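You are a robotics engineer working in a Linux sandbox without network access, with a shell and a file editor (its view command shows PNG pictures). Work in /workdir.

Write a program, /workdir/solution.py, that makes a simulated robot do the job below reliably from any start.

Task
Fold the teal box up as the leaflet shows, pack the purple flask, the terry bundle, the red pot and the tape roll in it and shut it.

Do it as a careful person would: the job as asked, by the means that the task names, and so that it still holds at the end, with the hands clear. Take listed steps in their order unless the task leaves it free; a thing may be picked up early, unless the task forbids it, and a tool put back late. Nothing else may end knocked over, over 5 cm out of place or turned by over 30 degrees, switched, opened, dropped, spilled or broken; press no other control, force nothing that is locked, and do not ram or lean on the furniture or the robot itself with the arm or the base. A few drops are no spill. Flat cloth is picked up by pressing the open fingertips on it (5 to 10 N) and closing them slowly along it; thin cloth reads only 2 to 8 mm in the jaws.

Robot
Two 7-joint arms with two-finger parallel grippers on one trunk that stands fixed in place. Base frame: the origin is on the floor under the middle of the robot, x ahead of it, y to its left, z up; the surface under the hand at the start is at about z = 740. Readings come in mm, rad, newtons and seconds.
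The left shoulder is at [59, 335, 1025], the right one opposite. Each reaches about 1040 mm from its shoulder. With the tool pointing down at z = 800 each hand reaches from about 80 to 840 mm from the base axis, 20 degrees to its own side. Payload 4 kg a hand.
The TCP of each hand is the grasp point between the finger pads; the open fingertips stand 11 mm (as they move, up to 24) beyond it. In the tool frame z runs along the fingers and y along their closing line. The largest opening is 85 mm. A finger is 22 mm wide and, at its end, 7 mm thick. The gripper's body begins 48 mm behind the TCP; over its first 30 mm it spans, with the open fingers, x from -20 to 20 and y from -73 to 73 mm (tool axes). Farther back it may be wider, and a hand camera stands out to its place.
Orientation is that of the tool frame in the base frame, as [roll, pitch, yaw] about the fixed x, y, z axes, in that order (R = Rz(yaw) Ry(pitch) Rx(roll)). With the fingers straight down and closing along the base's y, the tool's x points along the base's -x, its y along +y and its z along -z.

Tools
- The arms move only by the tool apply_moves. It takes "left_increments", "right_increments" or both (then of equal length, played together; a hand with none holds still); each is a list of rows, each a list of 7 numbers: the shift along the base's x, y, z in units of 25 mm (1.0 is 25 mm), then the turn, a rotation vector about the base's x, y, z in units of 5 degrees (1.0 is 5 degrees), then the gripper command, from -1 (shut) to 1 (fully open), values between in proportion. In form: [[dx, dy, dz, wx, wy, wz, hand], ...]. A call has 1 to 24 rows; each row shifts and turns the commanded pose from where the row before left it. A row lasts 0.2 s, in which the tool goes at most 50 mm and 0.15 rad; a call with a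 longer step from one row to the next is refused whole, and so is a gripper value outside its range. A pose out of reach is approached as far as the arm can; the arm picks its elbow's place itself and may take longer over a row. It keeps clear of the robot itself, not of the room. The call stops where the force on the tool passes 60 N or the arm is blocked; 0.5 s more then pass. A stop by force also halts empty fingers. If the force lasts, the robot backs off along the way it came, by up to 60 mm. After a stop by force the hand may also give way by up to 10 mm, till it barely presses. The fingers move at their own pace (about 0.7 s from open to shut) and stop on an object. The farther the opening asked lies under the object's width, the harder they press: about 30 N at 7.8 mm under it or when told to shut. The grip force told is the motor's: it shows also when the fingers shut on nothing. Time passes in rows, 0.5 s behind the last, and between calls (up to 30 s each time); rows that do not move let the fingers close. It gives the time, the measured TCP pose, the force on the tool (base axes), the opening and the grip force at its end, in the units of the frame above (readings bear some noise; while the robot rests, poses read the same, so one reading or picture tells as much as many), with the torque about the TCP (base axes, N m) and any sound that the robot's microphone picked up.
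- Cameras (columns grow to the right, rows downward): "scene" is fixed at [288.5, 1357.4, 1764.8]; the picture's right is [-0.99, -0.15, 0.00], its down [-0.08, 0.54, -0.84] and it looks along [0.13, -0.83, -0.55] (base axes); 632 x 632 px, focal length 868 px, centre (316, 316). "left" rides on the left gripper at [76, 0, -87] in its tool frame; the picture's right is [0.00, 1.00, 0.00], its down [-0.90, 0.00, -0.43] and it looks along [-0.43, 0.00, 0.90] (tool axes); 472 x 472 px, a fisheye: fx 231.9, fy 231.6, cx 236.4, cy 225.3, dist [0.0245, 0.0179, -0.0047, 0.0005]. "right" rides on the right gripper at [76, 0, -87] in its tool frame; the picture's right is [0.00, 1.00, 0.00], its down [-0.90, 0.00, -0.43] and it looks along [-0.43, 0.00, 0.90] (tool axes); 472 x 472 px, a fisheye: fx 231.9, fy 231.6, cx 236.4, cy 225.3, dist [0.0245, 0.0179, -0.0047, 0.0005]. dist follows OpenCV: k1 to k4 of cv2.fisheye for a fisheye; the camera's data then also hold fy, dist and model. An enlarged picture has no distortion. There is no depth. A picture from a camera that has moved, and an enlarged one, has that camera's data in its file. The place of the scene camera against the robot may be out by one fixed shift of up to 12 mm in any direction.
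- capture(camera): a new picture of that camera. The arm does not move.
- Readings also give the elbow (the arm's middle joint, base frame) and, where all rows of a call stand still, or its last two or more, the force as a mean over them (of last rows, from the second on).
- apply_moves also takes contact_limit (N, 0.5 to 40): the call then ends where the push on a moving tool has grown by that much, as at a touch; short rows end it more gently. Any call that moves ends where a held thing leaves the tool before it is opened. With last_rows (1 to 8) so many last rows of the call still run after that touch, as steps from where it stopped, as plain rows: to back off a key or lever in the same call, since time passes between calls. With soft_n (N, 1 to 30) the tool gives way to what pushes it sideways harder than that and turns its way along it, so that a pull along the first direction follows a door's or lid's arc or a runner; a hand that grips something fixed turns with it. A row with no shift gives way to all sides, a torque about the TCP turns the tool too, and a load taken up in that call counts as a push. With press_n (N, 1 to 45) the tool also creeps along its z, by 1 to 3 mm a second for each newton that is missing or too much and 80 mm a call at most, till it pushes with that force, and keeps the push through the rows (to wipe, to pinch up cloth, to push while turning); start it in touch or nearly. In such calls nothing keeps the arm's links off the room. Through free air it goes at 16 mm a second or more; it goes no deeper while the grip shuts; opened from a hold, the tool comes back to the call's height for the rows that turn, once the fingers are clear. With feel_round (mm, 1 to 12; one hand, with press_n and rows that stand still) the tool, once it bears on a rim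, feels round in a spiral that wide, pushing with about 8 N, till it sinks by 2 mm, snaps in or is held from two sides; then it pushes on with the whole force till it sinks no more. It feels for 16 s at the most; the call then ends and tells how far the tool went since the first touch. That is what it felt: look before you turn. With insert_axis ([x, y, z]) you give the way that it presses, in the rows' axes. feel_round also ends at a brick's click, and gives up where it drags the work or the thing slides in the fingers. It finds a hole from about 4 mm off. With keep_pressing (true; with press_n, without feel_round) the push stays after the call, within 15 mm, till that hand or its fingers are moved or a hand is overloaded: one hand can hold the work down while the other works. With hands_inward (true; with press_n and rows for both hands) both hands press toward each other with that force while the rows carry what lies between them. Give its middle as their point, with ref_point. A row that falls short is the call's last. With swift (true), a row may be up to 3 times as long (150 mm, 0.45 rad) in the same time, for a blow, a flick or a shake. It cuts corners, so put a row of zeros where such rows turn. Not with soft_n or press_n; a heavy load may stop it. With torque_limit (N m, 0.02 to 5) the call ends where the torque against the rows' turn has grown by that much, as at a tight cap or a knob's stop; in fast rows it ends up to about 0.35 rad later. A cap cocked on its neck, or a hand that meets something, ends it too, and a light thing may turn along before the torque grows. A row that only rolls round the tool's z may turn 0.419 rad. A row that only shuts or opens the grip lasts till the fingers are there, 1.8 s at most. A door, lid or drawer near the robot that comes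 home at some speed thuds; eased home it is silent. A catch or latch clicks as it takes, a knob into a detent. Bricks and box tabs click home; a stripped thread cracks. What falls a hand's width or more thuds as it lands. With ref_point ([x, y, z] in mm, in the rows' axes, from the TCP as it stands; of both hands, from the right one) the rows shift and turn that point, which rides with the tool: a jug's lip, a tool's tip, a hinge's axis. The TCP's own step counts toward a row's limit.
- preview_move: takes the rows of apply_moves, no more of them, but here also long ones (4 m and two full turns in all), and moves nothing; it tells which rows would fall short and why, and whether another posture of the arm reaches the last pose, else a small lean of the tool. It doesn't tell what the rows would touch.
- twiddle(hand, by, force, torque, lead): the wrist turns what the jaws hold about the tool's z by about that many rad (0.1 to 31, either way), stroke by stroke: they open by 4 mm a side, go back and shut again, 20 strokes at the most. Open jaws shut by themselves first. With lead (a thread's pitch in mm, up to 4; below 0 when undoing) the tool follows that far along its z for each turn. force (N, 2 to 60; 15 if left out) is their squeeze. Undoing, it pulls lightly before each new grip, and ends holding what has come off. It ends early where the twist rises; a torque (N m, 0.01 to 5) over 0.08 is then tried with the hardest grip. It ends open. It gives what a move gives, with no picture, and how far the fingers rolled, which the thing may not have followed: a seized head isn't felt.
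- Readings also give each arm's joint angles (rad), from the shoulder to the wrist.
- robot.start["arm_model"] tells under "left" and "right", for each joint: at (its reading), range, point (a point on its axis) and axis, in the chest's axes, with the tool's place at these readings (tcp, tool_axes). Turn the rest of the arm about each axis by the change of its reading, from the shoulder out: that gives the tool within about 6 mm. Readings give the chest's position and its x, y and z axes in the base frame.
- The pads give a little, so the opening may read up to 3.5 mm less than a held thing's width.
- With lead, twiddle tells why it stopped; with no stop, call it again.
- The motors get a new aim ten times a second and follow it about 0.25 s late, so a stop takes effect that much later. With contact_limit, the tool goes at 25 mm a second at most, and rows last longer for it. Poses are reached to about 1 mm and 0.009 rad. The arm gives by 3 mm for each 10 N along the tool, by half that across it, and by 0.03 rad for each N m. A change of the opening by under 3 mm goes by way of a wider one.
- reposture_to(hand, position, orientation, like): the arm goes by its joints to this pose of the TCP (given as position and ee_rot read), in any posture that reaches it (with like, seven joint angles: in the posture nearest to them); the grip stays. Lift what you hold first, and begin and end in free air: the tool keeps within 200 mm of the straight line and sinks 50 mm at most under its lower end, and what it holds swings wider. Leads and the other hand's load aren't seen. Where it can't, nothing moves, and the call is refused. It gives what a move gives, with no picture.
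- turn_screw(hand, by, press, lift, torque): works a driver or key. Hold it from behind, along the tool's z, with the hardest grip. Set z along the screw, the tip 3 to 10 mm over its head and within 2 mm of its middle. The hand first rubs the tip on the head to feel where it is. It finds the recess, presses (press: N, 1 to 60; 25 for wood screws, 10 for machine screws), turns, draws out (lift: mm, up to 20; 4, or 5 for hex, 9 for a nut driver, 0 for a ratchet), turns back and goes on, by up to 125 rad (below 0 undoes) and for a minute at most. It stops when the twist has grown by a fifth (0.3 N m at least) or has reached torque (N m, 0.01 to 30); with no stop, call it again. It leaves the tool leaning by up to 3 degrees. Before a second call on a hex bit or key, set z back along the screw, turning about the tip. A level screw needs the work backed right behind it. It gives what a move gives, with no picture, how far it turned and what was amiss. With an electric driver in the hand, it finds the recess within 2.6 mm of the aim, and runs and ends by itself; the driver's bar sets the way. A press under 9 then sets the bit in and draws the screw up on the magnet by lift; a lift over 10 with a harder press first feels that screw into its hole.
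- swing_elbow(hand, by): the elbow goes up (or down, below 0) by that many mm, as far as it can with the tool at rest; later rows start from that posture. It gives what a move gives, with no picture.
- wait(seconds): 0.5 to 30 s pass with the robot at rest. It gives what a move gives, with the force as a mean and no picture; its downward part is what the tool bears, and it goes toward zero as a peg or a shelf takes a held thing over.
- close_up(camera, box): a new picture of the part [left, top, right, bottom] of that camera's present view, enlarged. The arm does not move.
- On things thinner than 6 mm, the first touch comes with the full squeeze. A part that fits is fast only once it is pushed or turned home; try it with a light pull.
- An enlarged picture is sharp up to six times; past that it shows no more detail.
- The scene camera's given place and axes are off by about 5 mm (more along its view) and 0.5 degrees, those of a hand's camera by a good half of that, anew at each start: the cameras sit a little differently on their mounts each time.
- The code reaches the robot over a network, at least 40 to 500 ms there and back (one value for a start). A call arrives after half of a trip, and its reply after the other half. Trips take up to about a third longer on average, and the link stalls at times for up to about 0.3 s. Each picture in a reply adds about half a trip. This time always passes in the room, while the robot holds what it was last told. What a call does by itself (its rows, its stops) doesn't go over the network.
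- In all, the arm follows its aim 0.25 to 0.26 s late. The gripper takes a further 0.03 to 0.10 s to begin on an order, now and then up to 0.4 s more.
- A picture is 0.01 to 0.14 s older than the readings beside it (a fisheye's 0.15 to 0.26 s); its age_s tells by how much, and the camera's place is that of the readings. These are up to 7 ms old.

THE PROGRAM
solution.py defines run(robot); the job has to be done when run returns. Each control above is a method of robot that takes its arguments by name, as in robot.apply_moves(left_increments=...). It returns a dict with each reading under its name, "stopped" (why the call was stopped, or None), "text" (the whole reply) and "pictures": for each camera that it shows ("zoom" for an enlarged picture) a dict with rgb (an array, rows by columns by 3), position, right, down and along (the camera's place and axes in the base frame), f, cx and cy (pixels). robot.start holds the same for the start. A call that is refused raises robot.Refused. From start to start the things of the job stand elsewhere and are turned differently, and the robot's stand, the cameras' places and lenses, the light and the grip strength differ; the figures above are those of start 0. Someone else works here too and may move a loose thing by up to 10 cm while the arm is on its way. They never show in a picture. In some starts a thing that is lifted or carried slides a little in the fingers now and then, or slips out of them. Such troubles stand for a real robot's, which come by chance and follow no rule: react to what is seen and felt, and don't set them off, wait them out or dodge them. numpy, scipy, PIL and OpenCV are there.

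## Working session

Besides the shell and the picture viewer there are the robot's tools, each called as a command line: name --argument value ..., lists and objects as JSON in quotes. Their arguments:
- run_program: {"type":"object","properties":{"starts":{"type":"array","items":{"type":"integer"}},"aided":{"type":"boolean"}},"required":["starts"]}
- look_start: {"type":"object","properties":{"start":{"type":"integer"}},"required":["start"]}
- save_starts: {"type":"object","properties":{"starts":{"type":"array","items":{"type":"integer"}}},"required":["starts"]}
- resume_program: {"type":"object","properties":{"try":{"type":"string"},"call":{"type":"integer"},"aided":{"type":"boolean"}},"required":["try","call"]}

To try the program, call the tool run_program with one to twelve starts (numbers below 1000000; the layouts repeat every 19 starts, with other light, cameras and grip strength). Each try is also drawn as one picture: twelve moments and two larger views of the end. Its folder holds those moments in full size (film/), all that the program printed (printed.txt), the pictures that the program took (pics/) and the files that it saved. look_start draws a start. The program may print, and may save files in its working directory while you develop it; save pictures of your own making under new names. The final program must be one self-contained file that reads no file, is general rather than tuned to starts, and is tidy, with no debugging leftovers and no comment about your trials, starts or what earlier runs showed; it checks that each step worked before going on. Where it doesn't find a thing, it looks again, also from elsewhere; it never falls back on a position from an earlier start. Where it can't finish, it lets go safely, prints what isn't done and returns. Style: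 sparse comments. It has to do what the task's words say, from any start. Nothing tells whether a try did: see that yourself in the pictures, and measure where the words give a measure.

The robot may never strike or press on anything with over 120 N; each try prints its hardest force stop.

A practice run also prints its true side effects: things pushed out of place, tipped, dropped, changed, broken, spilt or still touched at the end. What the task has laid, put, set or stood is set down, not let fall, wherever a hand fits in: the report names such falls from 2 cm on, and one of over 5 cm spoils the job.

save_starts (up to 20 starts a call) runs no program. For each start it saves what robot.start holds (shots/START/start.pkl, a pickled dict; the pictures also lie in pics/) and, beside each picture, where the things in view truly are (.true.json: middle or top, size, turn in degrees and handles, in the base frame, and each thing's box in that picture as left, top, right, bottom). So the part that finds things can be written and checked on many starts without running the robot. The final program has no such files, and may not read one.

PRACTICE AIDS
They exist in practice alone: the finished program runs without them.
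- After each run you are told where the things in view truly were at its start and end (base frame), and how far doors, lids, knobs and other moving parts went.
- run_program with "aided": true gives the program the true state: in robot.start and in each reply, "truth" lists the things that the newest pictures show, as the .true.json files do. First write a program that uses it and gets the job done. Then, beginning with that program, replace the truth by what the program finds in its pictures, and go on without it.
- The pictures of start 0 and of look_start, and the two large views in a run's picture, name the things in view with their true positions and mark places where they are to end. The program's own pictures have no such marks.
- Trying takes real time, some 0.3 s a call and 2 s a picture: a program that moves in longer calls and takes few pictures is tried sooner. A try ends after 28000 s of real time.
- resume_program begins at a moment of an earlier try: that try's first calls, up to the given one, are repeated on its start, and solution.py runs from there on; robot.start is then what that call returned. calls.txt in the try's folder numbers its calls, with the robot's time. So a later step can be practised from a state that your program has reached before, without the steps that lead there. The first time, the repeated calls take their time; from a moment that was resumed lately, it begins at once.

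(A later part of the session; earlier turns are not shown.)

run_program --starts '[18]' --aided true

```text
start 18: the program ran to its end; ended at 25 s after 26 calls; force stops 0; side effects: kit box front is still touched; picture: runs/003_start18/film.png
truly, at the start (base frame, mm): teal box middle [533.0, -150.0, 741.0], turned -179.0 degrees; purple flask middle [364.0, 53.0, 753.0], turned 164.0 degrees; teal box inside top [533.0, -152.0, 743.0], turned -179.0 degrees; terry bundle middle [497.0, 179.0, 754.0], turned 96.0 degrees; red pot middle [682.0, 116.0, 752.0], turned 55.0 degrees; tape roll middle [600.0, 145.0, 749.0], turned 68.0 degrees; teal box right side middle [424.0, -153.0, 741.0], turned to 0.0 degrees (shut 90.0, open 0.0); teal box back wall middle [536.0, -265.0, 741.0], turned to -0.0 degrees (shut 90.0, open 0.0); teal box front wall middle [530.0, -35.0, 741.0], turned to -0.0 degrees (shut 90.0, open 0.0); teal box left side middle [643.0, -147.0, 741.0], turned to 0.0 degrees (shut 90.0, open 0.0); teal box right back ear middle [427.0, -267.0, 741.0], turned to 0.0 degrees (shut 90.0, open 0.0); teal box wall top middle [530.0, -6.0, 741.0], turned to -0.0 degrees (shut 90.0, open 0.0); teal box right front ear middle [421.0, -38.0, 741.0], turned to -0.0 degrees (shut 90.0, open 0.0); teal box left back ear middle [646.0, -261.0, 741.0], turned to 0.0 degrees (shut 90.0, open 0.0); teal box left front ear middle [640.0, -32.0, 741.0], turned to -0.0 degrees (shut 90.0, open 0.0); teal box inner wall middle [529.0, 22.0, 741.0], turned to -0.0 degrees (shut 90.0, open 0.0)
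truly, at the end (base frame, mm): teal box middle [534.0, -151.0, 742.0], turned -179.0 degrees; purple flask middle [364.0, 53.0, 753.0], turned 164.0 degrees; teal box inside top [534.0, -153.0, 743.0], turned -179.0 degrees; terry bundle middle [497.0, 179.0, 754.0], turned 96.0 degrees; red pot middle [682.0, 116.0, 752.0], turned 55.0 degrees; tape roll middle [600.0, 145.0, 749.0], turned 68.0 degrees; teal box front wall middle [531.0, -37.0, 741.0], turned to -0.0 degrees (shut 90.0, open 0.0); teal box wall top middle [531.0, -8.0, 741.0], turned to 0.3 degrees (shut 90.0, open 0.0); teal box inner wall middle [530.0, 21.0, 742.0], turned to 0.0 degrees (shut 90.0, open 0.0); teal box right side middle [424.0, -154.0, 742.0], turned to -0.0 degrees (shut 90.0, open 0.0); teal box left front ear middle [641.0, -34.0, 741.0], turned to 0.0 degrees (shut 90.0, open 0.0); teal box right back ear middle [427.0, -268.0, 742.0], turned to -0.0 degrees (shut 90.0, open 0.0); teal box right front ear middle [422.0, -39.0, 742.0], turned to 0.0 degrees (shut 90.0, open 0.0); teal box back wall middle [537.0, -266.0, 742.0], turned to -0.0 degrees (shut 90.0, open 0.0); teal box left side middle [644.0, -149.0, 742.0], turned to 0.0 degrees (shut 90.0, open 0.0); teal box right lid wing middle [440.0, -381.0, 742.0], turned to -0.0 degrees (shut 90.0, open 0.0)
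truly, parts that move: teal box right side turns from 90 (shut) to 0 (open) degrees: 0 at the start, 0 to 0 on the way, -0 at the end; teal box back wall turns from 90 (shut) to 0 (open) degrees: -0 at the start, -0 to -0 on the way, -0 at the end; teal box front wall turns from 90 (shut) to 0 (open) degrees: -0 at the start, -0 to -0 on the way, -0 at the end; teal box left side turns from 90 (shut) to 0 (open) degrees: 0 at the start, 0 to 0 on the way, 0 at the end; teal box right back ear turns from 90 (shut) to 0 (open) degrees: 0 at the start, 0 to 0 on the way, -0 at the end; teal box wall top turns from 90 (shut) to 0 (open) degrees: -0 at the start, -0 to 0.3 on the way, 0.3 at the end; teal box right front ear turns from 90 (shut) to 0 (open) degrees: -0 at the start, -0 to -0 on the way, 0 at the end; teal box left back ear turns from 90 (shut) to 0 (open) degrees: 0 at the start, 0 to 0 on the way, 0 at the end
13.2 F[0.7 1.5 0.1] w0.0 
in | l p[558.8 -32.  768.2] e[-13.   50.4  10. ] a17.2 F[-3.5  4.5 14.3] w0.2 | r p[ 424.4 -190.9  789. ] e[20.1  6.2 13.6] a13.1 F[-0.6  0.9  0.2] w0.0 
in | l p[558.8 -32.  768.2] e[-13.   50.4  10. ] a17.2 F[-3.9  5.1 13.6] w0.2 | r p[ 425.1 -191.4  789. ] e[19.3  5.6 13.6] a13.1 F[0.5 0.1 0.6] w0.0 
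in | l p[558.8 -32.1 768.2] e[-13.   50.3  10. ] a17.2 F[-3.4  5.3 14.2] w0.2 | r p[ 426.5 -192.1  787.9] e[19.2  4.9 12.5] a13.1 F[-0.1  0.3  1.2] w0.0 
in | l p[558.9 -32.1 768.2] e[-12.9  50.3  10. ] a17.2 F[-2.5  4.7 13.8] w0.2 | r p[ 427.9 -191.5  789.3] e[19.1  5.5 13.9] a13.1 F[0.4 0.3 0.3] w0.0 
in | l p[558.9 -32.1 768.2] e[-12.9  50.3  10. ] a17.2 F[-3.3  4.5 15.2] w0.2 | r p[ 429.2 -190.7  789.4] e[18.9  6.3 14. ] a13.1 F[ 0.  -0.1  0.2] w0.0 
in | l p[558.9 -32.1 768.2] e[-12.9  50.3  10. ] a17.2 F[-3.4  4.2 14.4] w0.2 | r p[ 430.9 -191.6  789.2] e[19.1  5.3 13.8] a13.2 F[-0.1 -0.7  0.9] w0.0 
in | l p[558.9 -32.1 768.2] e[-12.9  50.3  10. ] a17.2 F[-3.1  4.  14.2] w0.2 | r p[ 432.7 -192.3  788.6] e[19.4  4.6 13.2] a13.1 F[-0.2 -0.3  0. ] w0.0 
in | l p[558.9 -32.1 768.2] e[-12.9  50.3  10. ] a17.2 F[-3.2  4.  14.5] w0.2 | r p[ 434.3 -191.5  789. ] e[19.5  5.4 13.6] a13.1 F[-0.3 -0.5 -1.1] w0.0 
lift | l p[558.9 -32.1 768.2] e[-12.9  50.3  10. ] a17.2 F[-2.7  4.6 14.2] w0.2 | r p[ 435.  -191.3  792.1] e[19.7  5.6 13.7] a13.1 F[-1.1  1.1 -0.3] w0.0 
    {'Rside': -0.0} [534.0, -151.0, 742.0] -179.0 0
lift | l p[558.9 -32.2 768.2] e[-12.9  50.2  10. ] a17.2 F[-3.1  3.4 13.8] w0.2 | r p[ 435.  -191.6  795.4] e[19.2  5.3 14. ] a13.1 F[-0.3 -0.4  0.2] w0.0 
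    {'Rside': -0.0} [534.0, -151.0, 742.0] -179.0 0
lift | l p[558.9 -32.2 768.2] e[-12.9  50.2  10. ] a17.2 F[-2.4  4.7 14.5] w0.2 | r p[ 435.4 -191.7  798.2] e[19.1  5.2 13.8] a13.1 F[ 0.1 -0.2  0. ] w0.0 
    {'Rside': -0.0} [534.0, -151.0, 742.0] -179.0 0
lift | l p[558.9 -32.2 768.2] e[-12.9  50.2  10. ] a17.2 F[-3.4  4.9 13.8] w0.2 | r p[ 435.9 -191.2  800.9] e[19.1  5.7 13.5] a13.1 F[-0.1 -0.4 -0.6] w0.0 
    {'Rside': -0.0} [534.0, -151.0, 742.0] -179.0 0
lift | l p[558.9 -32.2 768.2] e[-12.9  50.2  10. ] a17.2 F[-3.6  5.2 15. ] w0.2 | r p[ 436.6 -191.3  804.5] e[19.3  5.5 14.1] a13.1 F[-0.3 -0.2  0.5] w0.0 
    {'Rside': -0.0} [534.0, -151.0, 742.0] -179.0 0
lift | l p[559.  -32.2 768.2] e[-12.8  50.2  10. ] a17.2 F[-3.2  5.4 14.2] w0.2 | r p[ 437.2 -191.5  808.3] e[19.4  5.3 14.9] a13.2 F[-0.9 -0.2  0.6] w0.0 
    {'Rside': -0.0} [534.0, -151.0, 742.0] -179.0 0
```

```bash
cd /workdir && grep -v "joint\|elbow\|chest" runs/003_start18/printed.txt | head -48 | cut -c1-330
```

```text
t: 3.5
left_position: [557.4, -24.6, 916.9]
left_ee_rot: [-3.103, 0.246, 1.892]
left_ft_force: [-0.2, 0.8, -0.4]
left_torque: [0.02, -0.01, -0.02]
left_opening: 0.2
left_grasp_force: 21.1
right_position: [403.5, -197.0, 898.2]
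right_ee_rot: [-3.138, 0.005, -1.78]
right_ft_force: [0.0, 0.8, 0.2]
right_torque: [0.01, 0.03, 0.0]
right_opening: 0.0
right_grasp_force: 19.0
 | l p[557.4 -24.6 916.9] e[-14.4  57.8  33.7] a17.1 F[-0.2  0.8 -0.4] w0.2 | r p[ 403.5 -197.   898.2] e[19.6  5.6 14. ] a13.0 F[0.  0.8 0.2] w0.0 
 | l p[557.8 -25.7 812.4] e[-14.   56.7  34.2] a17.2 F[ 0.   0.3 -0.1] w0.2 | r p[ 403.4 -197.9  787.9] e[19.5  4.7 13.7] a13.1 F[ 0.9 -1.   0.4] w0.0 
touchL | l p[557.3 -24.7 791.6] e[-14.5  57.7  33.4] a17.2 F[-0.5  0.4 -0.4] w0.2 | r p[ 403.4 -197.9  787.9] e[19.5  4.7 13.7] a13.1 F[-0.4 -0.2  0.3] w0.0 
t: 7.5
left_position: [557.3, -24.7, 791.6]
left_ee_rot: [-3.105, 0.244, 1.892]
left_ft_force: [-0.5, 0.4, -0.4]
left_torque: [-0.02, -0.03, 0.0]
left_opening: 0.2
left_grasp_force: 21.0
right_position: [403.4, -197.9, 787.9]
right_ee_rot: [-3.14, 0.0, -1.782]
right_ft_force: [-0.4, -0.2, 0.3]
right_torque: [-0.02, -0.03, -0.01]
right_opening: 0.0
right_grasp_force: 19.1
touchR | l p[557.3 -24.8 791.9] e[-14.5  57.6  33.7] a17.2 F[-0.2 -0.3 -0.4] w0.2 | r p[ 402.9 -196.9  773.7] e[19.   5.7 14.5] a13.1 F[-0.1  0.  -0.4] w0.0 
press | l p[558.7 -31.8 768.3] e[-13.1  50.6  10.1] a17.2 F[-1.2  3.2 10.2] w0.2 | r p[ 402.8 -197.1  773.9] e[18.9  5.5 14.7] a13.1 F[-0.2 -0.3  0.7] w0.0 
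t: 11.3
left_position: [558.7, -31.8, 768.3]
left_ee_rot: [-3.107, 0.246, 1.892]
left_ft_force: [-1.2, 3.2, 10.2]
left_mean force: [-0.12, 0.69, 2.6]
left_still pressing with: 15
left_torque: [0.11, 0.04, 0.01]
left_opening: 0.2
left_grasp_force: 16.2
right_position: [402.8, -197.1, 773.9]
right_ee_rot: [-3.14, 0.0, -1.782]
right_ft_force: [-0.2, -0.3, 0.7]
right_mean force: [-0.12, 0.04, 0.17]
right_torque: [-0.02, -0.01, -0.01]
right_opening: 0.0
right_grasp_force: 18.7
up | l p[558.8 -32.  768.2] e[-13.   50.4  10. ] a17.2 F[-2.9  4.9 13.3] w0.2 | r p[ 423.  -191.5  788.5] e[20.2  5.6 13.1] a13.2 F[0.7 1.5 0.1] w0.0 
```

View /workdir/runs/003_start18/film.png

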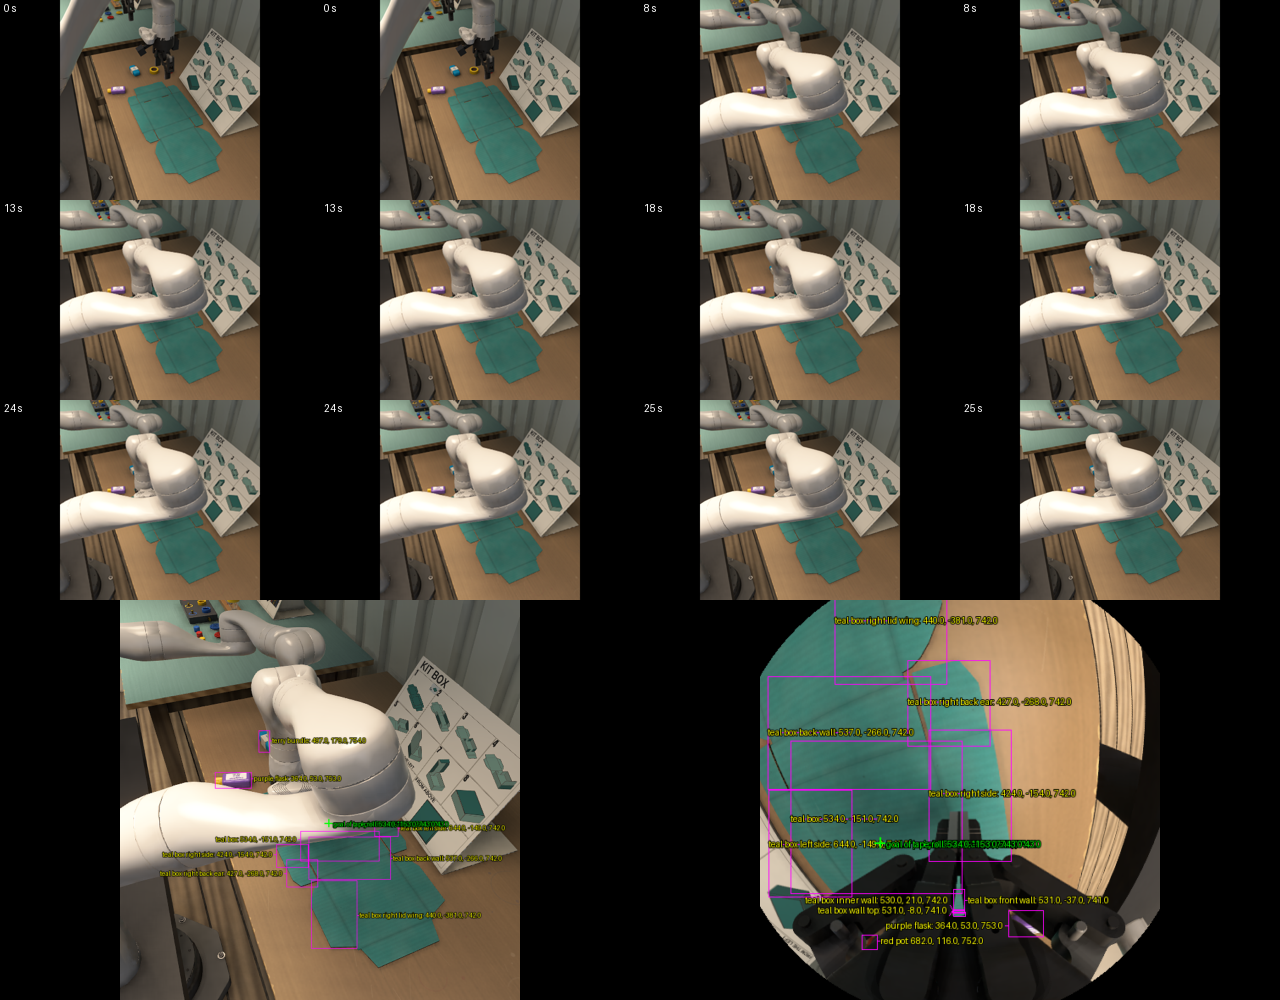

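```bash
cd /workdir && head -22 runs/003_start18/printed.txt | cut -c1-500; cat runs/003_start18/calls.txt | head -5; ls runs/003_start18/pics | head -20
```

```text
t: 3.5
left_position: [557.4, -24.6, 916.9]
left_ee_rot: [-3.103, 0.246, 1.892]
left_ft_force: [-0.2, 0.8, -0.4]
left_torque: [0.02, -0.01, -0.02]
left_opening: 0.2
left_grasp_force: 21.1
left_joint angles: [0.04, 1.44, -1.962, 1.262, 1.543, 1.733, 3.061]
left_elbow: [475.8, 327.4, 1084.6]
left hand out of reach, approached as far as the arm can: row 12 (row 12: joint 7 at its end (1 is at the shoulder); short by 17.0 mm and 0.07 rad)
right_position: [403.5, -197.0, 898.2]
right_ee_rot: [-3.138, 0.005, -1.78]
right_ft_force: [0.0, 0.8, 0.2]
right_torque: [0.01, 0.03, 0.0]
right_opening: 0.0
right_grasp_force: 19.0
right_joint angles: [-0.49, 1.016, -1.627, 1.963, 1.038, 1.408, 3.056]
right_elbow: [367.7, -507.2, 1253.0]
left joints allow a turn about the tool's z of: [0.0, -6.109]
right joints allow a turn about the tool's z of: [6.283, -0.175]
chest position: [-0.0, 0.1, 1024.9]
chest axes: [[1.0, 0.0, 0.0], [0.0, 1.0, 0.0], [0.0, 0.0, 1.0]] [] 3.1582326889038086
1 3.5 s apply_moves
2 4.9 s apply_moves
3 7.5 s apply_moves
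4 9.7 s apply_moves
5 11.3 s apply_moves
000_left.json
000_left.png
000_right.json
000_right.png
000_scene.json
000_scene.png
019_right.json
019_right.png
021_right.json
021_right.png
023_right.json
023_right.png
025_right.json
025_right.png
028_right.json
028_right.png
030_right.json
030_right.png
```

```bash
cd /workdir && cat > dev/lib.py <<'E'
import time
import numpy as np
import cv2
from scipy.spatial.transform import Rotation as Rot

Z = np.array([0., 0., 1.])
HANDS = ('left', 'right')
DOWN = np.diag([1., -1., -1.])
def unit(v):
    v = np.asarray(v, float); return v / np.linalg.norm(v)
def tip_len(w):
    return 11 + np.sqrt(57.5**2 - (37 - (85.4 - w) / 2)**2) - 44
def rot(axis, deg):
    return Rot.from_rotvec(unit(axis) * np.radians(deg)).as_matrix()
def orient(o):
    az, lx, ly = o
    return Rot.from_rotvec(np.radians([-ly, lx, 0])).as_matrix() @ rot(Z, az) @ DOWN
def unorient(R, near):
    up = -R[:, 2]; n = np.hypot(*up[:2])
    l = up[:2] / max(n, 1e-9) * np.degrees(np.arctan2(n, up[2]))
    x = (Rot.from_rotvec(np.radians([-l[1], l[0], 0])).as_matrix().T @ R)[:, 0]
    az = np.degrees(np.arctan2(x[1], x[0]))
    return np.array([near + (az - near + 180) % 360 - 180, *l])

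class Bot:
    """poses: [tipx, tipy, tipz, az, leanx, leany, w]"""
    def __init__(s, robot):
        s.robot = robot; s.last = robot.start; s.cmd = {}; s.T = {}
        for h, sg in (('left', -1), ('right', 1)):
            q = s.last[h + '_joint angles']
            w = s.last[h + '_opening']; w = 85. if w > 82 else 0. if w < 4 else w
            s.cmd[h] = np.array([0, 0, 0, sg * (np.degrees(q[6]) + 37), 0, 0, w]); s.sync(h)
        s.take(robot.start)
    def take(s, r):
        if 'left_position' in r: s.last = r
        for t in r.get('truth', []) or []: s.T[t['name'].replace('teal box ', '')] = t
        return r
    def pose(s, h):
        R = Rot.from_euler('xyz', s.last[h + '_ee_rot']).as_matrix(); w = s.cmd[h][6]
        return np.r_[np.array(s.last[h + '_position']) + R[:, 2] * tip_len(w), unorient(R, s.cmd[h][3]), w]
    def force(s, h): return np.array(s.last[h + '_ft_force'])
    def sync(s, h): s.cmd[h] = s.pose(h)
    def go(s, left=None, right=None, step=30., turn=0.13, **kw):
        ways = {h: np.atleast_2d(np.array(v, float)) for h, v in (('left', left), ('right', right)) if v is not None}
        n = max(len(v) for v in ways.values()); seq = {h: [s.cmd[h]] for h in ways}
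        def tcp(q):
            R = orient(q[3:6]); return q[:3] - R[:, 2] * tip_len(q[6]), R
        for i in range(n):
            k = 1; goal = {h: v[min(i, len(v) - 1)] for h, v in ways.items()}
            for h, q in goal.items():
                d = q - seq[h][-1]
                k = max(k, np.linalg.norm(tcp(q)[0] - tcp(seq[h][-1])[0]) / step, np.radians(np.linalg.norm(d[3:6])) / turn)
            k = int(np.ceil(k - 1e-6))
            for h, q in goal.items():
                a = seq[h][-1]; seq[h] += [a + (q - a) * j / k for j in range(1, k + 1)]
        rows = {}
        for h, v in seq.items():
            t = [tcp(q) for q in v]
            rows[h] = [[float(x) for x in np.r_[(b[0] - a[0]) / 25, np.degrees(Rot.from_matrix(b[1] @ a[1].T).as_rotvec()) / 5, np.clip(q[6] / 42.5 - 1, -1, 1)]] for a, b, q in zip(t, t[1:], v[1:])]
        m = len(next(iter(rows.values())))
        for i in range(0, m, 24):
            r = s.take(s.robot.apply_moves(**{h + '_increments': v[i:i + 24] for h, v in rows.items()}, **kw))
            for h in ways: s.cmd[h] = seq[h][min(i + 24, m)]
            odd = [l for l in r['text'].split('\n') if 'reach' in l or 'sound' in l or 'heard' in l or 'click' in l]
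            if odd: print('  !!', odd)
            if r['stopped'] or any('reach' in l for l in odd):
                for h in ways: s.sync(h)
                return r
        return r
    def rel(s, h, d):
        q = s.cmd[h].copy(); q[:len(d)] += d; return q
    def setbox(s, c=None, yaw=None):
        s.o = np.r_[(c if c is not None else s.T['teal box']['centre'])[:2], 740.]; s.th = (yaw if yaw is not None else (s.T['teal box']['yaw'] % 360) - 180); s.Rb = rot(Z, s.th)
    def P(s, u, v, z, az, lu=0, lv=0, w=0):
        return np.r_[s.o + s.Rb @ [u, v, z], az + s.th, (s.Rb @ [lu, lv, 0])[:2], w]
    def local(s, q):
        return np.r_[(q[:3] - s.o) @ s.Rb, q[3] - s.th, (np.r_[q[4:6], 0] @ s.Rb)[:2], q[6]]
    def show(s, tag='', hands=HANDS):
        o = tag
        f = lambda v: '[' + ' '.join(f'{x:.1f}' for x in v) + ']'
        for h in hands:
            q = s.pose(h); F = np.array(s.last.get(h + '_mean force', s.last[h + '_ft_force']))
            o += f" | {h[0]} {f(s.local(q)[:3])} e{f((q - s.cmd[h])[:3] @ s.Rb)} a{np.linalg.norm((q - s.cmd[h])[3:6]):.1f} F{f(F @ s.Rb)} w{s.last[h + '_opening']}"
        print(o, (s.last['stopped'] or '')[:60])
    def angles(s, cam='scene', *names):
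        if cam:
            old = s.T; s.T = {}
            for c in cam.split(): s.take(s.robot.capture(camera=c))
            new = s.T; s.T = {**old, **new}
        else: new = s.T
        t = s.T['teal box']
        print('    ', ' '.join(f"{n.replace('left ', 'L').replace('right ', 'R').replace(' ', '_')}={t['now']:.0f}" for n, t in sorted(new.items()) if 'now' in t and (abs(t['now']) > .5 or n in names)), '| box', ((np.array(t['centre']) - s.o) @ s.Rb).round(), (t['yaw'] - s.th) % 360 - 180, t['tilt'])
E
cat > dev/e1.py <<'E'
def run(robot):
    b = Bot(robot); b.setbox(); P = b.P
    L = lambda z: P(40, 60, z, 90, 0, 15)
    R = lambda u, z: P(u, -50, z, -90)
    b.go(left=P(0, 250, 200, 90, 0, 15), right=P(-100, -100, 200, -90)); b.show()
    print(b.last['left_joint angles'], b.last['right_joint angles'])
    b.go(left=[L(150), L(15)], right=[R(-150, 150), R(-150, 10)]); b.show()
    r = b.go(left=L(-5), step=2, contact_limit=5); b.show('touchL')
    r = b.go(right=R(-150, -5), step=2, contact_limit=3); b.show('touchR'); print(r['text'][-900:])
    b.go(left=[b.cmd['left']] * 5, press_n=15, keep_pressing=True); b.show('press')
    b.go(right=[b.rel('right', [0, 0, 1.5])] * 3); b.show('up')
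    for i in range(8):
        b.go(right=[b.rel('right', b.Rb @ [1.5, 0, 0])] * 3); b.show('in')
        if b.force('right')[0] < -3: break
    for i in range(6):
        b.go(right=[b.rel('right', b.Rb @ [.5, 0, 3])] * 3); b.show('lift')
        b.angles('right')
E
cat dev/lib.py dev/e1.py > solution.py
cat > last.sh <<'E'
#!/bin/bash
d=$(ls -d /workdir/runs/* | tail -1); echo $d; cut -c1-${1:-260} $d/printed.txt
E
chmod +x last.sh
```

```text
(no output)
```

run_program --starts '[18]' --aided true

```text
start 18: the program ran to its end; ended at 38 s after 27 calls; force stops 0; side effects: kit box is still touched; picture: runs/004_start18/film.png
truly, at the start (base frame, mm): teal box middle [533.0, -150.0, 741.0], turned -179.0 degrees; purple flask middle [364.0, 53.0, 753.0], turned 164.0 degrees; teal box inside top [533.0, -152.0, 743.0], turned -179.0 degrees; terry bundle middle [497.0, 179.0, 754.0], turned 96.0 degrees; red pot middle [682.0, 116.0, 752.0], turned 55.0 degrees; tape roll middle [600.0, 145.0, 749.0], turned 68.0 degrees; teal box right side middle [424.0, -153.0, 741.0], turned to 0.0 degrees (shut 90.0, open 0.0); teal box back wall middle [536.0, -265.0, 741.0], turned to -0.0 degrees (shut 90.0, open 0.0); teal box front wall middle [530.0, -35.0, 741.0], turned to -0.0 degrees (shut 90.0, open 0.0); teal box left side middle [643.0, -147.0, 741.0], turned to 0.0 degrees (shut 90.0, open 0.0); teal box right back ear middle [427.0, -267.0, 741.0], turned to 0.0 degrees (shut 90.0, open 0.0); teal box wall top middle [530.0, -6.0, 741.0], turned to -0.0 degrees (shut 90.0, open 0.0); teal box right front ear middle [421.0, -38.0, 741.0], turned to -0.0 degrees (shut 90.0, open 0.0); teal box left back ear middle [646.0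, -261.0, 741.0], turned to 0.0 degrees (shut 90.0, open 0.0); teal box left front ear middle [640.0, -32.0, 741.0], turned to -0.0 degrees (shut 90.0, open 0.0); teal box inner wall middle [529.0, 22.0, 741.0], turned to -0.0 degrees (shut 90.0, open 0.0)
truly, at the end (base frame, mm): teal box middle [535.0, -152.0, 741.0], turned -179.0 degrees; purple flask middle [364.0, 53.0, 753.0], turned 164.0 degrees; teal box inside top [535.0, -154.0, 743.0], turned -179.0 degrees; terry bundle middle [497.0, 179.0, 754.0], turned 96.0 degrees; red pot middle [682.0, 116.0, 752.0], turned 55.0 degrees; tape roll middle [600.0, 145.0, 749.0], turned 68.0 degrees; teal box right side middle [425.0, -154.0, 741.0], turned to -0.0 degrees (shut 90.0, open 0.0); teal box front wall middle [532.0, -37.0, 742.0], turned to 0.0 degrees (shut 90.0, open 0.0); teal box right back ear middle [428.0, -269.0, 742.0], turned to 0.0 degrees (shut 90.0, open 0.0); teal box left front ear middle [642.0, -34.0, 742.0], turned to 0.0 degrees (shut 90.0, open 0.0); teal box wall top middle [532.0, -8.0, 742.0], turned to -0.0 degrees (shut 90.0, open 0.0); teal box left side middle [644.0, -149.0, 741.0], turned to 0.0 degrees (shut 90.0, open 0.0); teal box inner wall middle [531.0, 20.0, 742.0], turned to -0.0 degrees (shut 90.0, open 0.0); teal box back wall middle [537.0, -267.0, 742.0], turned to 0.0 degrees (shut 90.0, open 0.0); teal box right front ear middle [423.0, -39.0, 742.0], turned to 0.0 degrees (shut 90.0, open 0.0); teal box right lid wing middle [441.0, -382.0, 742.0], turned to 0.0 degrees (shut 90.0, open 0.0)
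truly, parts that move: teal box right side turns from 90 (shut) to 0 (open) degrees: 0 at the start, 0 to 0 on the way, -0 at the end; teal box back wall turns from 90 (shut) to 0 (open) degrees: -0 at the start, -0 to -0 on the way, 0 at the end; teal box front wall turns from 90 (shut) to 0 (open) degrees: -0 at the start, -0 to -0 on the way, 0 at the end; teal box left side turns from 90 (shut) to 0 (open) degrees: 0 at the start, 0 to 0 on the way, 0 at the end; teal box right back ear turns from 90 (shut) to 0 (open) degrees: 0 at the start, 0 to 0 on the way, 0 at the end; teal box wall top turns from 90 (shut) to 0 (open) degrees: -0 at the start, -0 to -0 on the way, -0 at the end; teal box right front ear turns from 90 (shut) to 0 (open) degrees: -0 at the start, -0 to -0 on the way, 0 at the end; teal box left back ear turns from 90 (shut) to 0 (open) degrees: 0 at the start, 0 to 0 on the way, 0 at the end
and): the force on the tool changed by as much as was asked; the commanded pose now lies on the row's line, as far along as the tool got
press | l [41.8 58.3 4.9] e[1.6 -2.0 -0.5] a0.3 F[-2.7 4.0 11.3] w0.0 | r [-150.0 -48.0 -0.1] e[-0.2 0.2 0.1] a0.1 F[0.1 0.1 0.4] w0.4 
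up | l [41.8 58.3 4.9] e[1.6 -2.0 -0.5] a0.3 F[-3.5 5.0 14.2] w0.0 | r [-150.6 -49.0 1.2] e[-0.8 -0.8 -0.1] a0.1 F[-0.1 -0.2 0.4] w0.4 
in | l [41.9 58.2 4.9] e[1.7 -2.1 -0.5] a0.3 F[-3.4 5.0 14.4] w0.0 | r [-149.7 -48.2 1.1] e[-1.3 -0.0 -0.2] a0.0 F[-0.0 -0.3 -0.0] w0.4 
in | l [41.9 58.1 4.9] e[1.7 -2.1 -0.5] a0.2 F[-3.4 4.8 13.8] w0.0 | r [-147.2 -48.4 0.9] e[-0.3 -0.1 -0.4] a0.0 F[-0.0 -0.1 0.3] w0.4 
in | l [41.9 58.0 4.9] e[1.7 -2.2 -0.5] a0.2 F[-2.9 5.1 14.3] w0.0 | r [-145.9 -48.1 1.0] e[-0.6 0.1 -0.3] a0.1 F[0.0 -0.0 0.1] w0.4 
in | l [42.0 58.0 4.9] e[1.8 -2.2 -0.5] a0.2 F[-3.0 4.6 14.6] w0.0 | r [-144.6 -48.6 1.0] e[-0.7 -0.4 -0.3] a0.0 F[0.1 -0.3 0.1] w0.4 
in | l [42.0 58.0 4.9] e[1.8 -2.2 -0.5] a0.2 F[-2.6 5.0 14.2] w0.0 | r [-143.7 -49.1 1.2] e[-1.4 -0.9 -0.1] a0.1 F[-0.0 -0.0 -0.0] w0.4 
in | l [42.0 57.9 4.9] e[1.8 -2.3 -0.5] a0.2 F[-3.1 4.8 14.1] w0.0 | r [-141.4 -48.6 0.3] e[-0.5 -0.3 -1.0] a0.0 F[0.0 0.2 -0.1] w0.4 
in | l [42.1 57.9 4.9] e[1.9 -2.3 -0.5] a0.2 F[-2.9 4.4 14.5] w0.0 | r [-139.9 -48.2 1.2] e[-0.6 0.0 -0.1] a0.1 F[-0.0 -0.0 -0.5] w0.4 
in | l [42.1 57.8 4.9] e[1.8 -2.4 -0.5] a0.2 F[-2.6 4.1 14.0] w0.0 | r [-138.0 -47.8 2.0] e[-0.2 0.4 0.7] a0.0 F[-1.0 0.2 1.8] w0.4 
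lift | l [42.1 57.8 4.9] e[1.8 -2.4 -0.5] a0.2 F[-3.0 4.5 14.0] w0.0 | r [-137.4 -48.6 4.4] e[-0.1 -0.3 0.1] a0.1 F[-0.1 -0.0 0.5] w0.4 
      | box [ 2. -2.  1.] 0.0 0
lift | l [42.1 57.8 4.9] e[1.8 -2.4 -0.5] a0.2 F[-2.6 4.2 14.1] w0.0 | r [-137.9 -48.4 7.5] e[-1.1 -0.1 0.2] a0.1 F[0.3 0.1 0.4] w0.4 
      | box [ 2. -2.  1.] 0.0 0
lift | l [42.2 57.7 4.9] e[1.9 -2.5 -0.5] a0.2 F[-2.7 4.5 14.2] w0.0 | r [-136.8 -47.8 10.7] e[-0.5 0.5 0.4] a0.1 F[0.1 -0.1 0.3] w0.4 
      | box [ 2. -2.  1.] 0.0 0
lift | l [42.2 57.7 4.9] e[1.9 -2.5 -0.5] a0.2 F[-2.2 4.2 14.3] w0.0 | r [-136.7 -48.2 13.7] e[-0.9 0.1 0.4] a0.1 F[-0.2 0.0 0.0] w0.4 
      | box [ 2. -2.  1.] 0.0 0
lift | l [42.3 57.7 5.1] e[2.0 -2.5 -0.3] a0.2 F[-2.6 4.3 14.0] w0.0 | r [-135.7 -48.3 16.9] e[-0.4 -0.0 0.6] a0.1 F[0.2 0.4 0.2] w0.4 
      | box [ 2. -2.  1.] 0.0 0
lift | l [42.3 57.7 5.1] e[2.0 -2.5 -0.3] a0.2 F[-2.7 4.0 14.0] w0.0 | r [-134.3 -48.9 19.8] e[0.5 -0.7 0.5] a0.1 F[-0.2 0.1 0.1] w0.4 
      | box [ 2. -2.  1.] 0.0 0
```

```bash
cd /workdir && ./last.sh
```

```text
/workdir/runs/004_start18
 | l [0.3 250.5 200.3] e[0.3 0.5 0.3] a0.0 F[-0.1 0.3 0.0] w0.0 | r [-99.5 -99.6 199.7] e[0.5 0.4 -0.3] a0.2 F[-0.9 0.4 -0.9] w0.4 
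[0.473, 0.508, 0.278, 1.504, -0.435, 1.117, -1.634] [0.393, 0.265, 0.239, 1.834, -0.073, 1.049, -1.679]
 | l [40.7 61.4 15.4] e[0.7 1.4 0.4] a0.1 F[-0.5 -0.3 -0.8] w0.0 | r [-149.8 -48.6 9.1] e[0.2 1.4 -0.9] a0.2 F[-0.2 0.1 -0.2] w0.4 
touchL | l [40.3 60.2 5.4] e[0.0 0.0 0.0] a0.0 F[0.0 0.8 0.7] w0.0 | r [-149.9 -48.6 9.2] e[0.1 1.4 -0.8] a0.2 F[-0.3 0.1 -0.3] w0.4 stopped in row 8 (left hand): the force on the tool changed 
touchR | l [40.4 60.2 5.5] e[0.1 -0.0 0.1] a0.0 F[-1.0 -0.1 0.8] w0.0 | r [-149.9 -48.2 -0.2] e[0.0 0.0 0.0] a0.0 F[0.4 0.3 0.6] w0.4 stopped in row 7 (right hand): the force on the tool changed
osition: [572.2, -82.8, 768.9]
left_ee_rot: [3.141, 0.262, 1.588]
left_ft_force: [-1.0, -0.1, 0.8]
left_torque: [0.04, 0.02, -0.01]
left_opening: 0.0
left_grasp_force: 15.8
left_joint angles: [0.674, 1.004, 0.206, 1.199, -0.522, 0.866, -1.836]
left_elbow: [339.1, 113.6, 1248.7]
right_position: [384.0, -200.9, 764.0]
right_ee_rot: [-3.141, 0.002, -1.555]
right_ft_force: [0.4, 0.3, 0.6]
right_torque: [0.02, -0.01, -0.01]
right_opening: 0.4
right_grasp_force: 19.8
right_joint angles: [0.457, 0.611, 0.112, 2.187, -0.19, 0.351, -1.742]
right_elbow: [278.8, -227.6, 1370.7]
right joints allow a turn about the tool's z of: [2.269, -6.283]
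chest position: [-0.0, 0.1, 1024.9]
chest axes: [[1.0, 0.0, 0.0], [0.0, 1.0, 0.0], [0.0, 0.0, 1.0]]
stopped in row 7 (right hand): the force on the tool changed by as much as was asked; the commanded pose now lies on the row's line, as far along as the tool got
press | l [41.8 58.3 4.9] e[1.6 -2.0 -0.5] a0.3 F[-2.7 4.0 11.3] w0.0 | r [-150.0 -48.0 -0.1] e[-0.2 0.2 0.1] a0.1 F[0.1 0.1 0.4] w0.4 
up | l [41.8 58.3 4.9] e[1.6 -2.0 -0.5] a0.3 F[-3.5 5.0 14.2] w0.0 | r [-150.6 -49.0 1.2] e[-0.8 -0.8 -0.1] a0.1 F[-0.1 -0.2 0.4] w0.4 
in | l [41.9 58.2 4.9] e[1.7 -2.1 -0.5] a0.3 F[-3.4 5.0 14.4] w0.0 | r [-149.7 -48.2 1.1] e[-1.3 -0.0 -0.2] a0.0 F[-0.0 -0.3 -0.0] w0.4 
in | l [41.9 58.1 4.9] e[1.7 -2.1 -0.5] a0.2 F[-3.4 4.8 13.8] w0.0 | r [-147.2 -48.4 0.9] e[-0.3 -0.1 -0.4] a0.0 F[-0.0 -0.1 0.3] w0.4 
in | l [41.9 58.0 4.9] e[1.7 -2.2 -0.5] a0.2 F[-2.9 5.1 14.3] w0.0 | r [-145.9 -48.1 1.0] e[-0.6 0.1 -0.3] a0.1 F[0.0 -0.0 0.1] w0.4 
in | l [42.0 58.0 4.9] e[1.8 -2.2 -0.5] a0.2 F[-3.0 4.6 14.6] w0.0 | r [-144.6 -48.6 1.0] e[-0.7 -0.4 -0.3] a0.0 F[0.1 -0.3 0.1] w0.4 
in | l [42.0 58.0 4.9] e[1.8 -2.2 -0.5] a0.2 F[-2.6 5.0 14.2] w0.0 | r [-143.7 -49.1 1.2] e[-1.4 -0.9 -0.1] a0.1 F[-0.0 -0.0 -0.0] w0.4 
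in | l [42.0 57.9 4.9] e[1.8 -2.3 -0.5] a0.2 F[-3.1 4.8 14.1] w0.0 | r [-141.4 -48.6 0.3] e[-0.5 -0.3 -1.0] a0.0 F[0.0 0.2 -0.1] w0.4 
in | l [42.1 57.9 4.9] e[1.9 -2.3 -0.5] a0.2 F[-2.9 4.4 14.5] w0.0 | r [-139.9 -48.2 1.2] e[-0.6 0.0 -0.1] a0.1 F[-0.0 -0.0 -0.5] w0.4 
in | l [42.1 57.8 4.9] e[1.8 -2.4 -0.5] a0.2 F[-2.6 4.1 14.0] w0.0 | r [-138.0 -47.8 2.0] e[-0.2 0.4 0.7] a0.0 F[-1.0 0.2 1.8] w0.4 
lift | l [42.1 57.8 4.9] e[1.8 -2.4 -0.5] a0.2 F[-3.0 4.5 14.0] w0.0 | r [-137.4 -48.6 4.4] e[-0.1 -0.3 0.1] a0.1 F[-0.1 -0.0 0.5] w0.4 
      | box [ 2. -2.  1.] 0.0 0
lift | l [42.1 57.8 4.9] e[1.8 -2.4 -0.5] a0.2 F[-2.6 4.2 14.1] w0.0 | r [-137.9 -48.4 7.5] e[-1.1 -0.1 0.2] a0.1 F[0.3 0.1 0.4] w0.4 
      | box [ 2. -2.  1.] 0.0 0
lift | l [42.2 57.7 4.9] e[1.9 -2.5 -0.5] a0.2 F[-2.7 4.5 14.2] w0.0 | r [-136.8 -47.8 10.7] e[-0.5 0.5 0.4] a0.1 F[0.1 -0.1 0.3] w0.4 
      | box [ 2. -2.  1.] 0.0 0
lift | l [42.2 57.7 4.9] e[1.9 -2.5 -0.5] a0.2 F[-2.2 4.2 14.3] w0.0 | r [-136.7 -48.2 13.7] e[-0.9 0.1 0.4] a0.1 F[-0.2 0.0 0.0] w0.4 
      | box [ 2. -2.  1.] 0.0 0
lift | l [42.3 57.7 5.1] e[2.0 -2.5 -0.3] a0.2 F[-2.6 4.3 14.0] w0.0 | r [-135.7 -48.3 16.9] e[-0.4 -0.0 0.6] a0.1 F[0.2 0.4 0.2] w0.4 
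      | box [ 2. -2.  1.] 0.0 0
lift | l [42.3 57.7 5.1] e[2.0 -2.5 -0.3] a0.2 F[-2.7 4.0 14.0] w0.0 | r [-134.3 -48.9 19.8] e[0.5 -0.7 0.5] a0.1 F[-0.2 0.1 0.1] w0.4 
      | box [ 2. -2.  1.] 0.0 0
```

```bash
cd /workdir && cat >> dev/lib.py <<'E'

def project(c, P):
    d = np.asarray(P, float) - c['position']; x = d @ c['right']; y = d @ c['down']; z = d @ c['along']
    if c.get('model') == 'fisheye':
        r = np.hypot(x, y) + 1e-9; t = np.arctan2(r, z); k = c['dist']; td = t * (1 + k[0] * t**2 + k[1] * t**4 + k[2] * t**6 + k[3] * t**8)
        return np.stack([c['f'] * td * x / r + c['cx'], c['fy'] * td * y / r + c['cy']], -1)
    return np.stack([c['f'] * x / z + c['cx'], c['f'] * y / z + c['cy']], -1)
def zoom(b, cam, p, half, name=None):
    c = b.take(b.robot.capture(camera=cam))['pictures'][cam]
    q = project(c, p); n = c['rgb'].shape[0]; q = np.clip(q, half, n - half)
    z = b.robot.close_up(camera=cam, box=[int(q[0] - half), int(q[1] - half), int(q[0] + half), int(q[1] + half)])['pictures']['zoom']
    if name: cv2.imwrite(name + '.png', z['rgb'][..., ::-1])
    return z
E
cat > dev/e1.py <<'E'
def run(robot):
    b = Bot(robot)
    b.go(left=[450, 130, 900, -270 + 360, 0, 50, 85], right=[450, -30, 900, 90, 0, 0, 85]); b.show = lambda *a: 0
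    zoom(b, 'left', np.array([450, -30, 930]), 90, 'a')
    zoom(b, 'left', np.array([492, -30, 915]), 40, 'b')
    b.go(right=[450, -30, 900, 90, 0, 0, 0])
    zoom(b, 'left', np.array([450, -30, 930]), 60, 'c')
    b.go(right=[450, -30, 900, 0, 0, 0, 0])
    zoom(b, 'left', np.array([450, -30, 930]), 60, 'd')
E
cat dev/lib.py dev/e1.py > solution.py
cat > mont.py <<'E'
import sys,glob,cv2,numpy as np,os
d=sorted(glob.glob('/workdir/runs/*'))[-1]
a=sys.argv[1:]
W=int(a[0]); n=int(a[1]); fs=[]
for x in a[2:]:
    if x.startswith('@'): d=glob.glob(f'/workdir/runs/{x[1:]}*')[0]; continue
    fs+=sorted(glob.glob(x if x.startswith('/') else d+'/'+x))
ims=[]
for f in fs:
    im=cv2.imread(f); im=cv2.resize(im,(W,W),interpolation=cv2.INTER_AREA)
    cv2.putText(im,os.path.basename(f)[:-4],(3,14),0,.5,(0,255,255),1); ims.append(im)
while len(ims)%n: ims.append(ims[0]*0)
cv2.imwrite('/workdir/pics/m.png',np.vstack([np.hstack(ims[i:i+n]) for i in range(0,len(ims),n)]))
E
```

```text
(no output)
```

run_program --starts '[18]'

```text
start 18: the program ran to its end; ended at 15 s after 12 calls; force stops 0; side effects: none; picture: runs/005_start18/film.png
truly, at the start (base frame, mm): teal box middle [533.0, -150.0, 741.0], turned -179.0 degrees; purple flask middle [364.0, 53.0, 753.0], turned 164.0 degrees; teal box inside top [533.0, -152.0, 743.0], turned -179.0 degrees; terry bundle middle [497.0, 179.0, 754.0], turned 96.0 degrees; red pot middle [682.0, 116.0, 752.0], turned 55.0 degrees; tape roll middle [600.0, 145.0, 749.0], turned 68.0 degrees; teal box right side middle [424.0, -153.0, 741.0], turned to 0.0 degrees (shut 90.0, open 0.0); teal box back wall middle [536.0, -265.0, 741.0], turned to -0.0 degrees (shut 90.0, open 0.0); teal box front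 wall middle [530.0, -35.0, 741.0], turned to -0.0 degrees (shut 90.0, open 0.0); teal box left side middle [643.0, -147.0, 741.0], turned to 0.0 degrees (shut 90.0, open 0.0); teal box right back ear middle [427.0, -267.0, 741.0], turned to 0.0 degrees (shut 90.0, open 0.0); teal box wall top middle [530.0, -6.0, 741.0], turned to -0.0 degrees (shut 90.0, open 0.0); teal box right front ear middle [421.0, -38.0, 741.0], turned to -0.0 degrees (shut 90.0, open 0.0); teal box left back ear middle [646.0, -261.0, 741.0], turned to 0.0 degrees (shut 90.0, open 0.0); teal box left front ear middle [640.0, -32.0, 741.0], turned to -0.0 degrees (shut 90.0, open 0.0); teal box inner wall middle [529.0, 22.0, 741.0], turned to -0.0 degrees (shut 90.0, open 0.0)
truly, at the end (base frame, mm): teal box middle [533.0, -150.0, 741.0], turned -179.0 degrees; purple flask middle [364.0, 53.0, 753.0], turned 164.0 degrees; teal box inside top [533.0, -152.0, 743.0], turned -179.0 degrees; terry bundle middle [497.0, 179.0, 754.0], turned 96.0 degrees; red pot middle [682.0, 116.0, 752.0], turned 55.0 degrees; tape roll middle [600.0, 145.0, 749.0], turned 68.0 degrees; teal box right front ear middle [421.0, -38.0, 741.0], turned to -0.0 degrees (shut 90.0, open 0.0); teal box front wall middle [530.0, -35.0, 741.0], turned to -0.0 degrees (shut 90.0, open 0.0); teal box wall top middle [530.0, -6.0, 741.0], turned to -0.0 degrees (shut 90.0, open 0.0); teal box inner wall middle [529.0, 22.0, 741.0], turned to -0.0 degrees (shut 90.0, open 0.0); teal box right side middle [424.0, -153.0, 741.0], turned to 0.0 degrees (shut 90.0, open 0.0); teal box left front ear middle [640.0, -32.0, 741.0], turned to -0.0 degrees (shut 90.0, open 0.0); teal box left side middle [643.0, -147.0,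 741.0], turned to 0.0 degrees (shut 90.0, open 0.0); teal box right back ear middle [427.0, -267.0, 741.0], turned to 0.0 degrees (shut 90.0, open 0.0); teal box back wall middle [536.0, -265.0, 741.0], turned to -0.0 degrees (shut 90.0, open 0.0); teal box left back ear middle [646.0, -261.0, 741.0], turned to 0.0 degrees (shut 90.0, open 0.0)
truly, parts that move: teal box right side turns from 90 (shut) to 0 (open) degrees: 0 at the start, 0 to 0 on the way, 0 at the end; teal box back wall turns from 90 (shut) to 0 (open) degrees: -0 at the start, -0 to -0 on the way, -0 at the end; teal box front wall turns from 90 (shut) to 0 (open) degrees: -0 at the start, -0 to -0 on the way, -0 at the end; teal box left side turns from 90 (shut) to 0 (open) degrees: 0 at the start, 0 to 0 on the way, 0 at the end; teal box right back ear turns from 90 (shut) to 0 (open) degrees: 0 at the start, 0 to 0 on the way, 0 at the end; teal box wall top turns from 90 (shut) to 0 (open) degrees: -0 at the start, -0 to -0 on the way, -0 at the end; teal box right front ear turns from 90 (shut) to 0 (open) degrees: -0 at the start, -0 to -0 on the way, -0 at the end; teal box left back ear turns from 90 (shut) to 0 (open) degrees: 0 at the start, 0 to 0 on the way, 0 at the end
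```

```bash
cd /workdir && ls runs/005*; python3 mont.py 472 2 'pics/*zoom.png'
```

```text
a.png
b.png
c.png
calls.txt
d.png
film
film.png
pics
printed.txt
solution.py
```

View /workdir/pics/m.png

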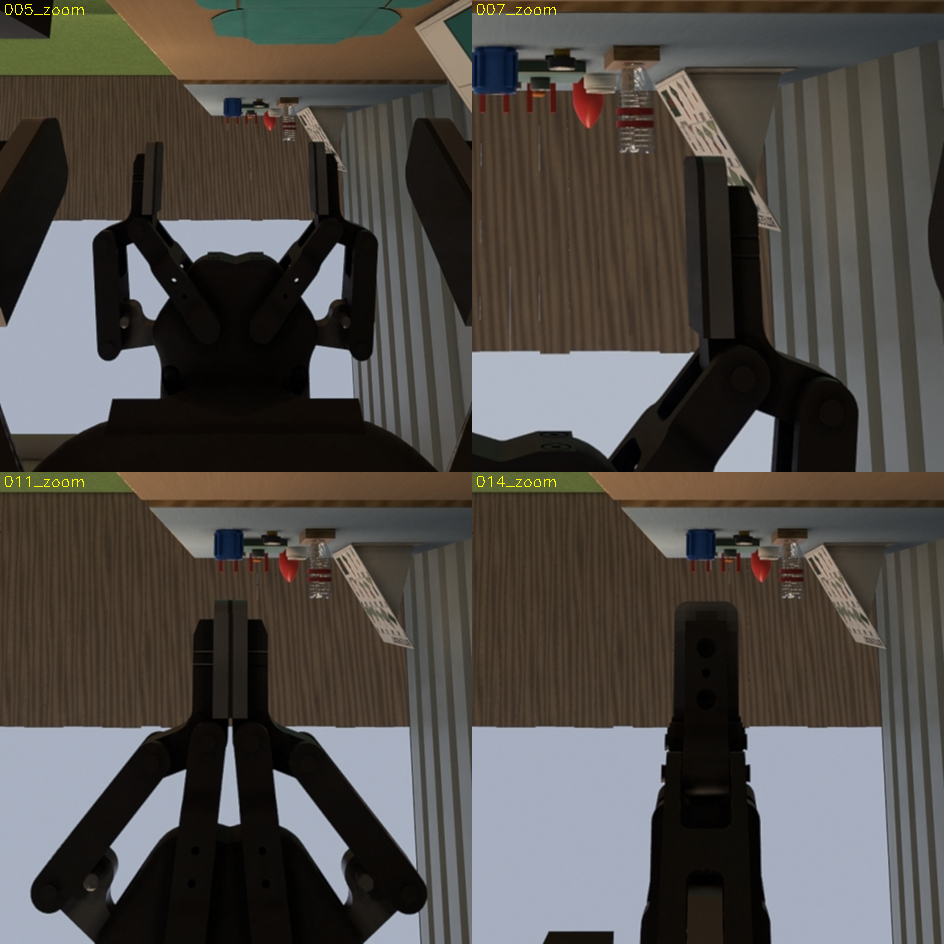

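```bash
cd /workdir && cat >> dev/lib.py <<'E'

def pad(q, side=1, depth=0., edge=0.):
    """pose whose finger `side` (+1: tool +y) has the end of its pad face at q[:3]"""
    q = np.array(q, float); R = orient(q[3:6])
    q[:3] -= R[:, 1] * side * (q[6] / 2 + depth) + R[:, 0] * edge
    return q
E
cat > dev/e1.py <<'E'
def run(robot):
    b = Bot(robot); b.setbox(); P = b.P
    L = lambda z: P(40, 70, z, 90, 0, 15)
    b.go(left=P(0, 250, 200, 90, 0, 15), right=P(-100, -100, 200, -90))
    b.go(left=[L(150), L(10)])
    b.go(left=L(-5), step=2, contact_limit=5)
    b.go(left=[b.rel('left', [0, 0, -4])] * 3); b.show('press')
    # az -90: tool y = -x
    for name, R in (('inner0', lambda u, z: pad(P(u, -50, z, -90, -3, 0, 85))), ('inner12', lambda u, z: pad(P(u, -50, z, -90, -12, 0, 85))),
                    ('outer', lambda u, z: pad(P(u, -50, z, -90, -8, 0, 0), 1, -7))):
        print(name)
        b.go(right=[R(-141, 40), R(-141, 6)])
        b.go(right=R(-141, -5), step=2, contact_limit=3); b.show('touchR', ['right'])
        b.go(right=[b.rel('right', [0, 0, 0.2])] * 3)
        b.go(right=b.rel('right', b.Rb @ [12, 0, 0]), step=1, contact_limit=3); b.show('edge', ['right'])
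        b.go(right=[b.rel('right', b.Rb @ [0.7, 0, 0])] * 3); b.show('in', ['right'])
        for i in range(3):
            b.go(right=[b.rel('right', b.Rb @ [.3 + .4 * i, 0, 3])] * 3); b.show('lift', ['right'])
        b.angles('right')
        b.go(right=[b.rel('right', b.Rb @ [-10, 0, 0])] * 3)
        b.angles('right')
E
cat dev/lib.py dev/e1.py > solution.py
```

```text
(no output)
```

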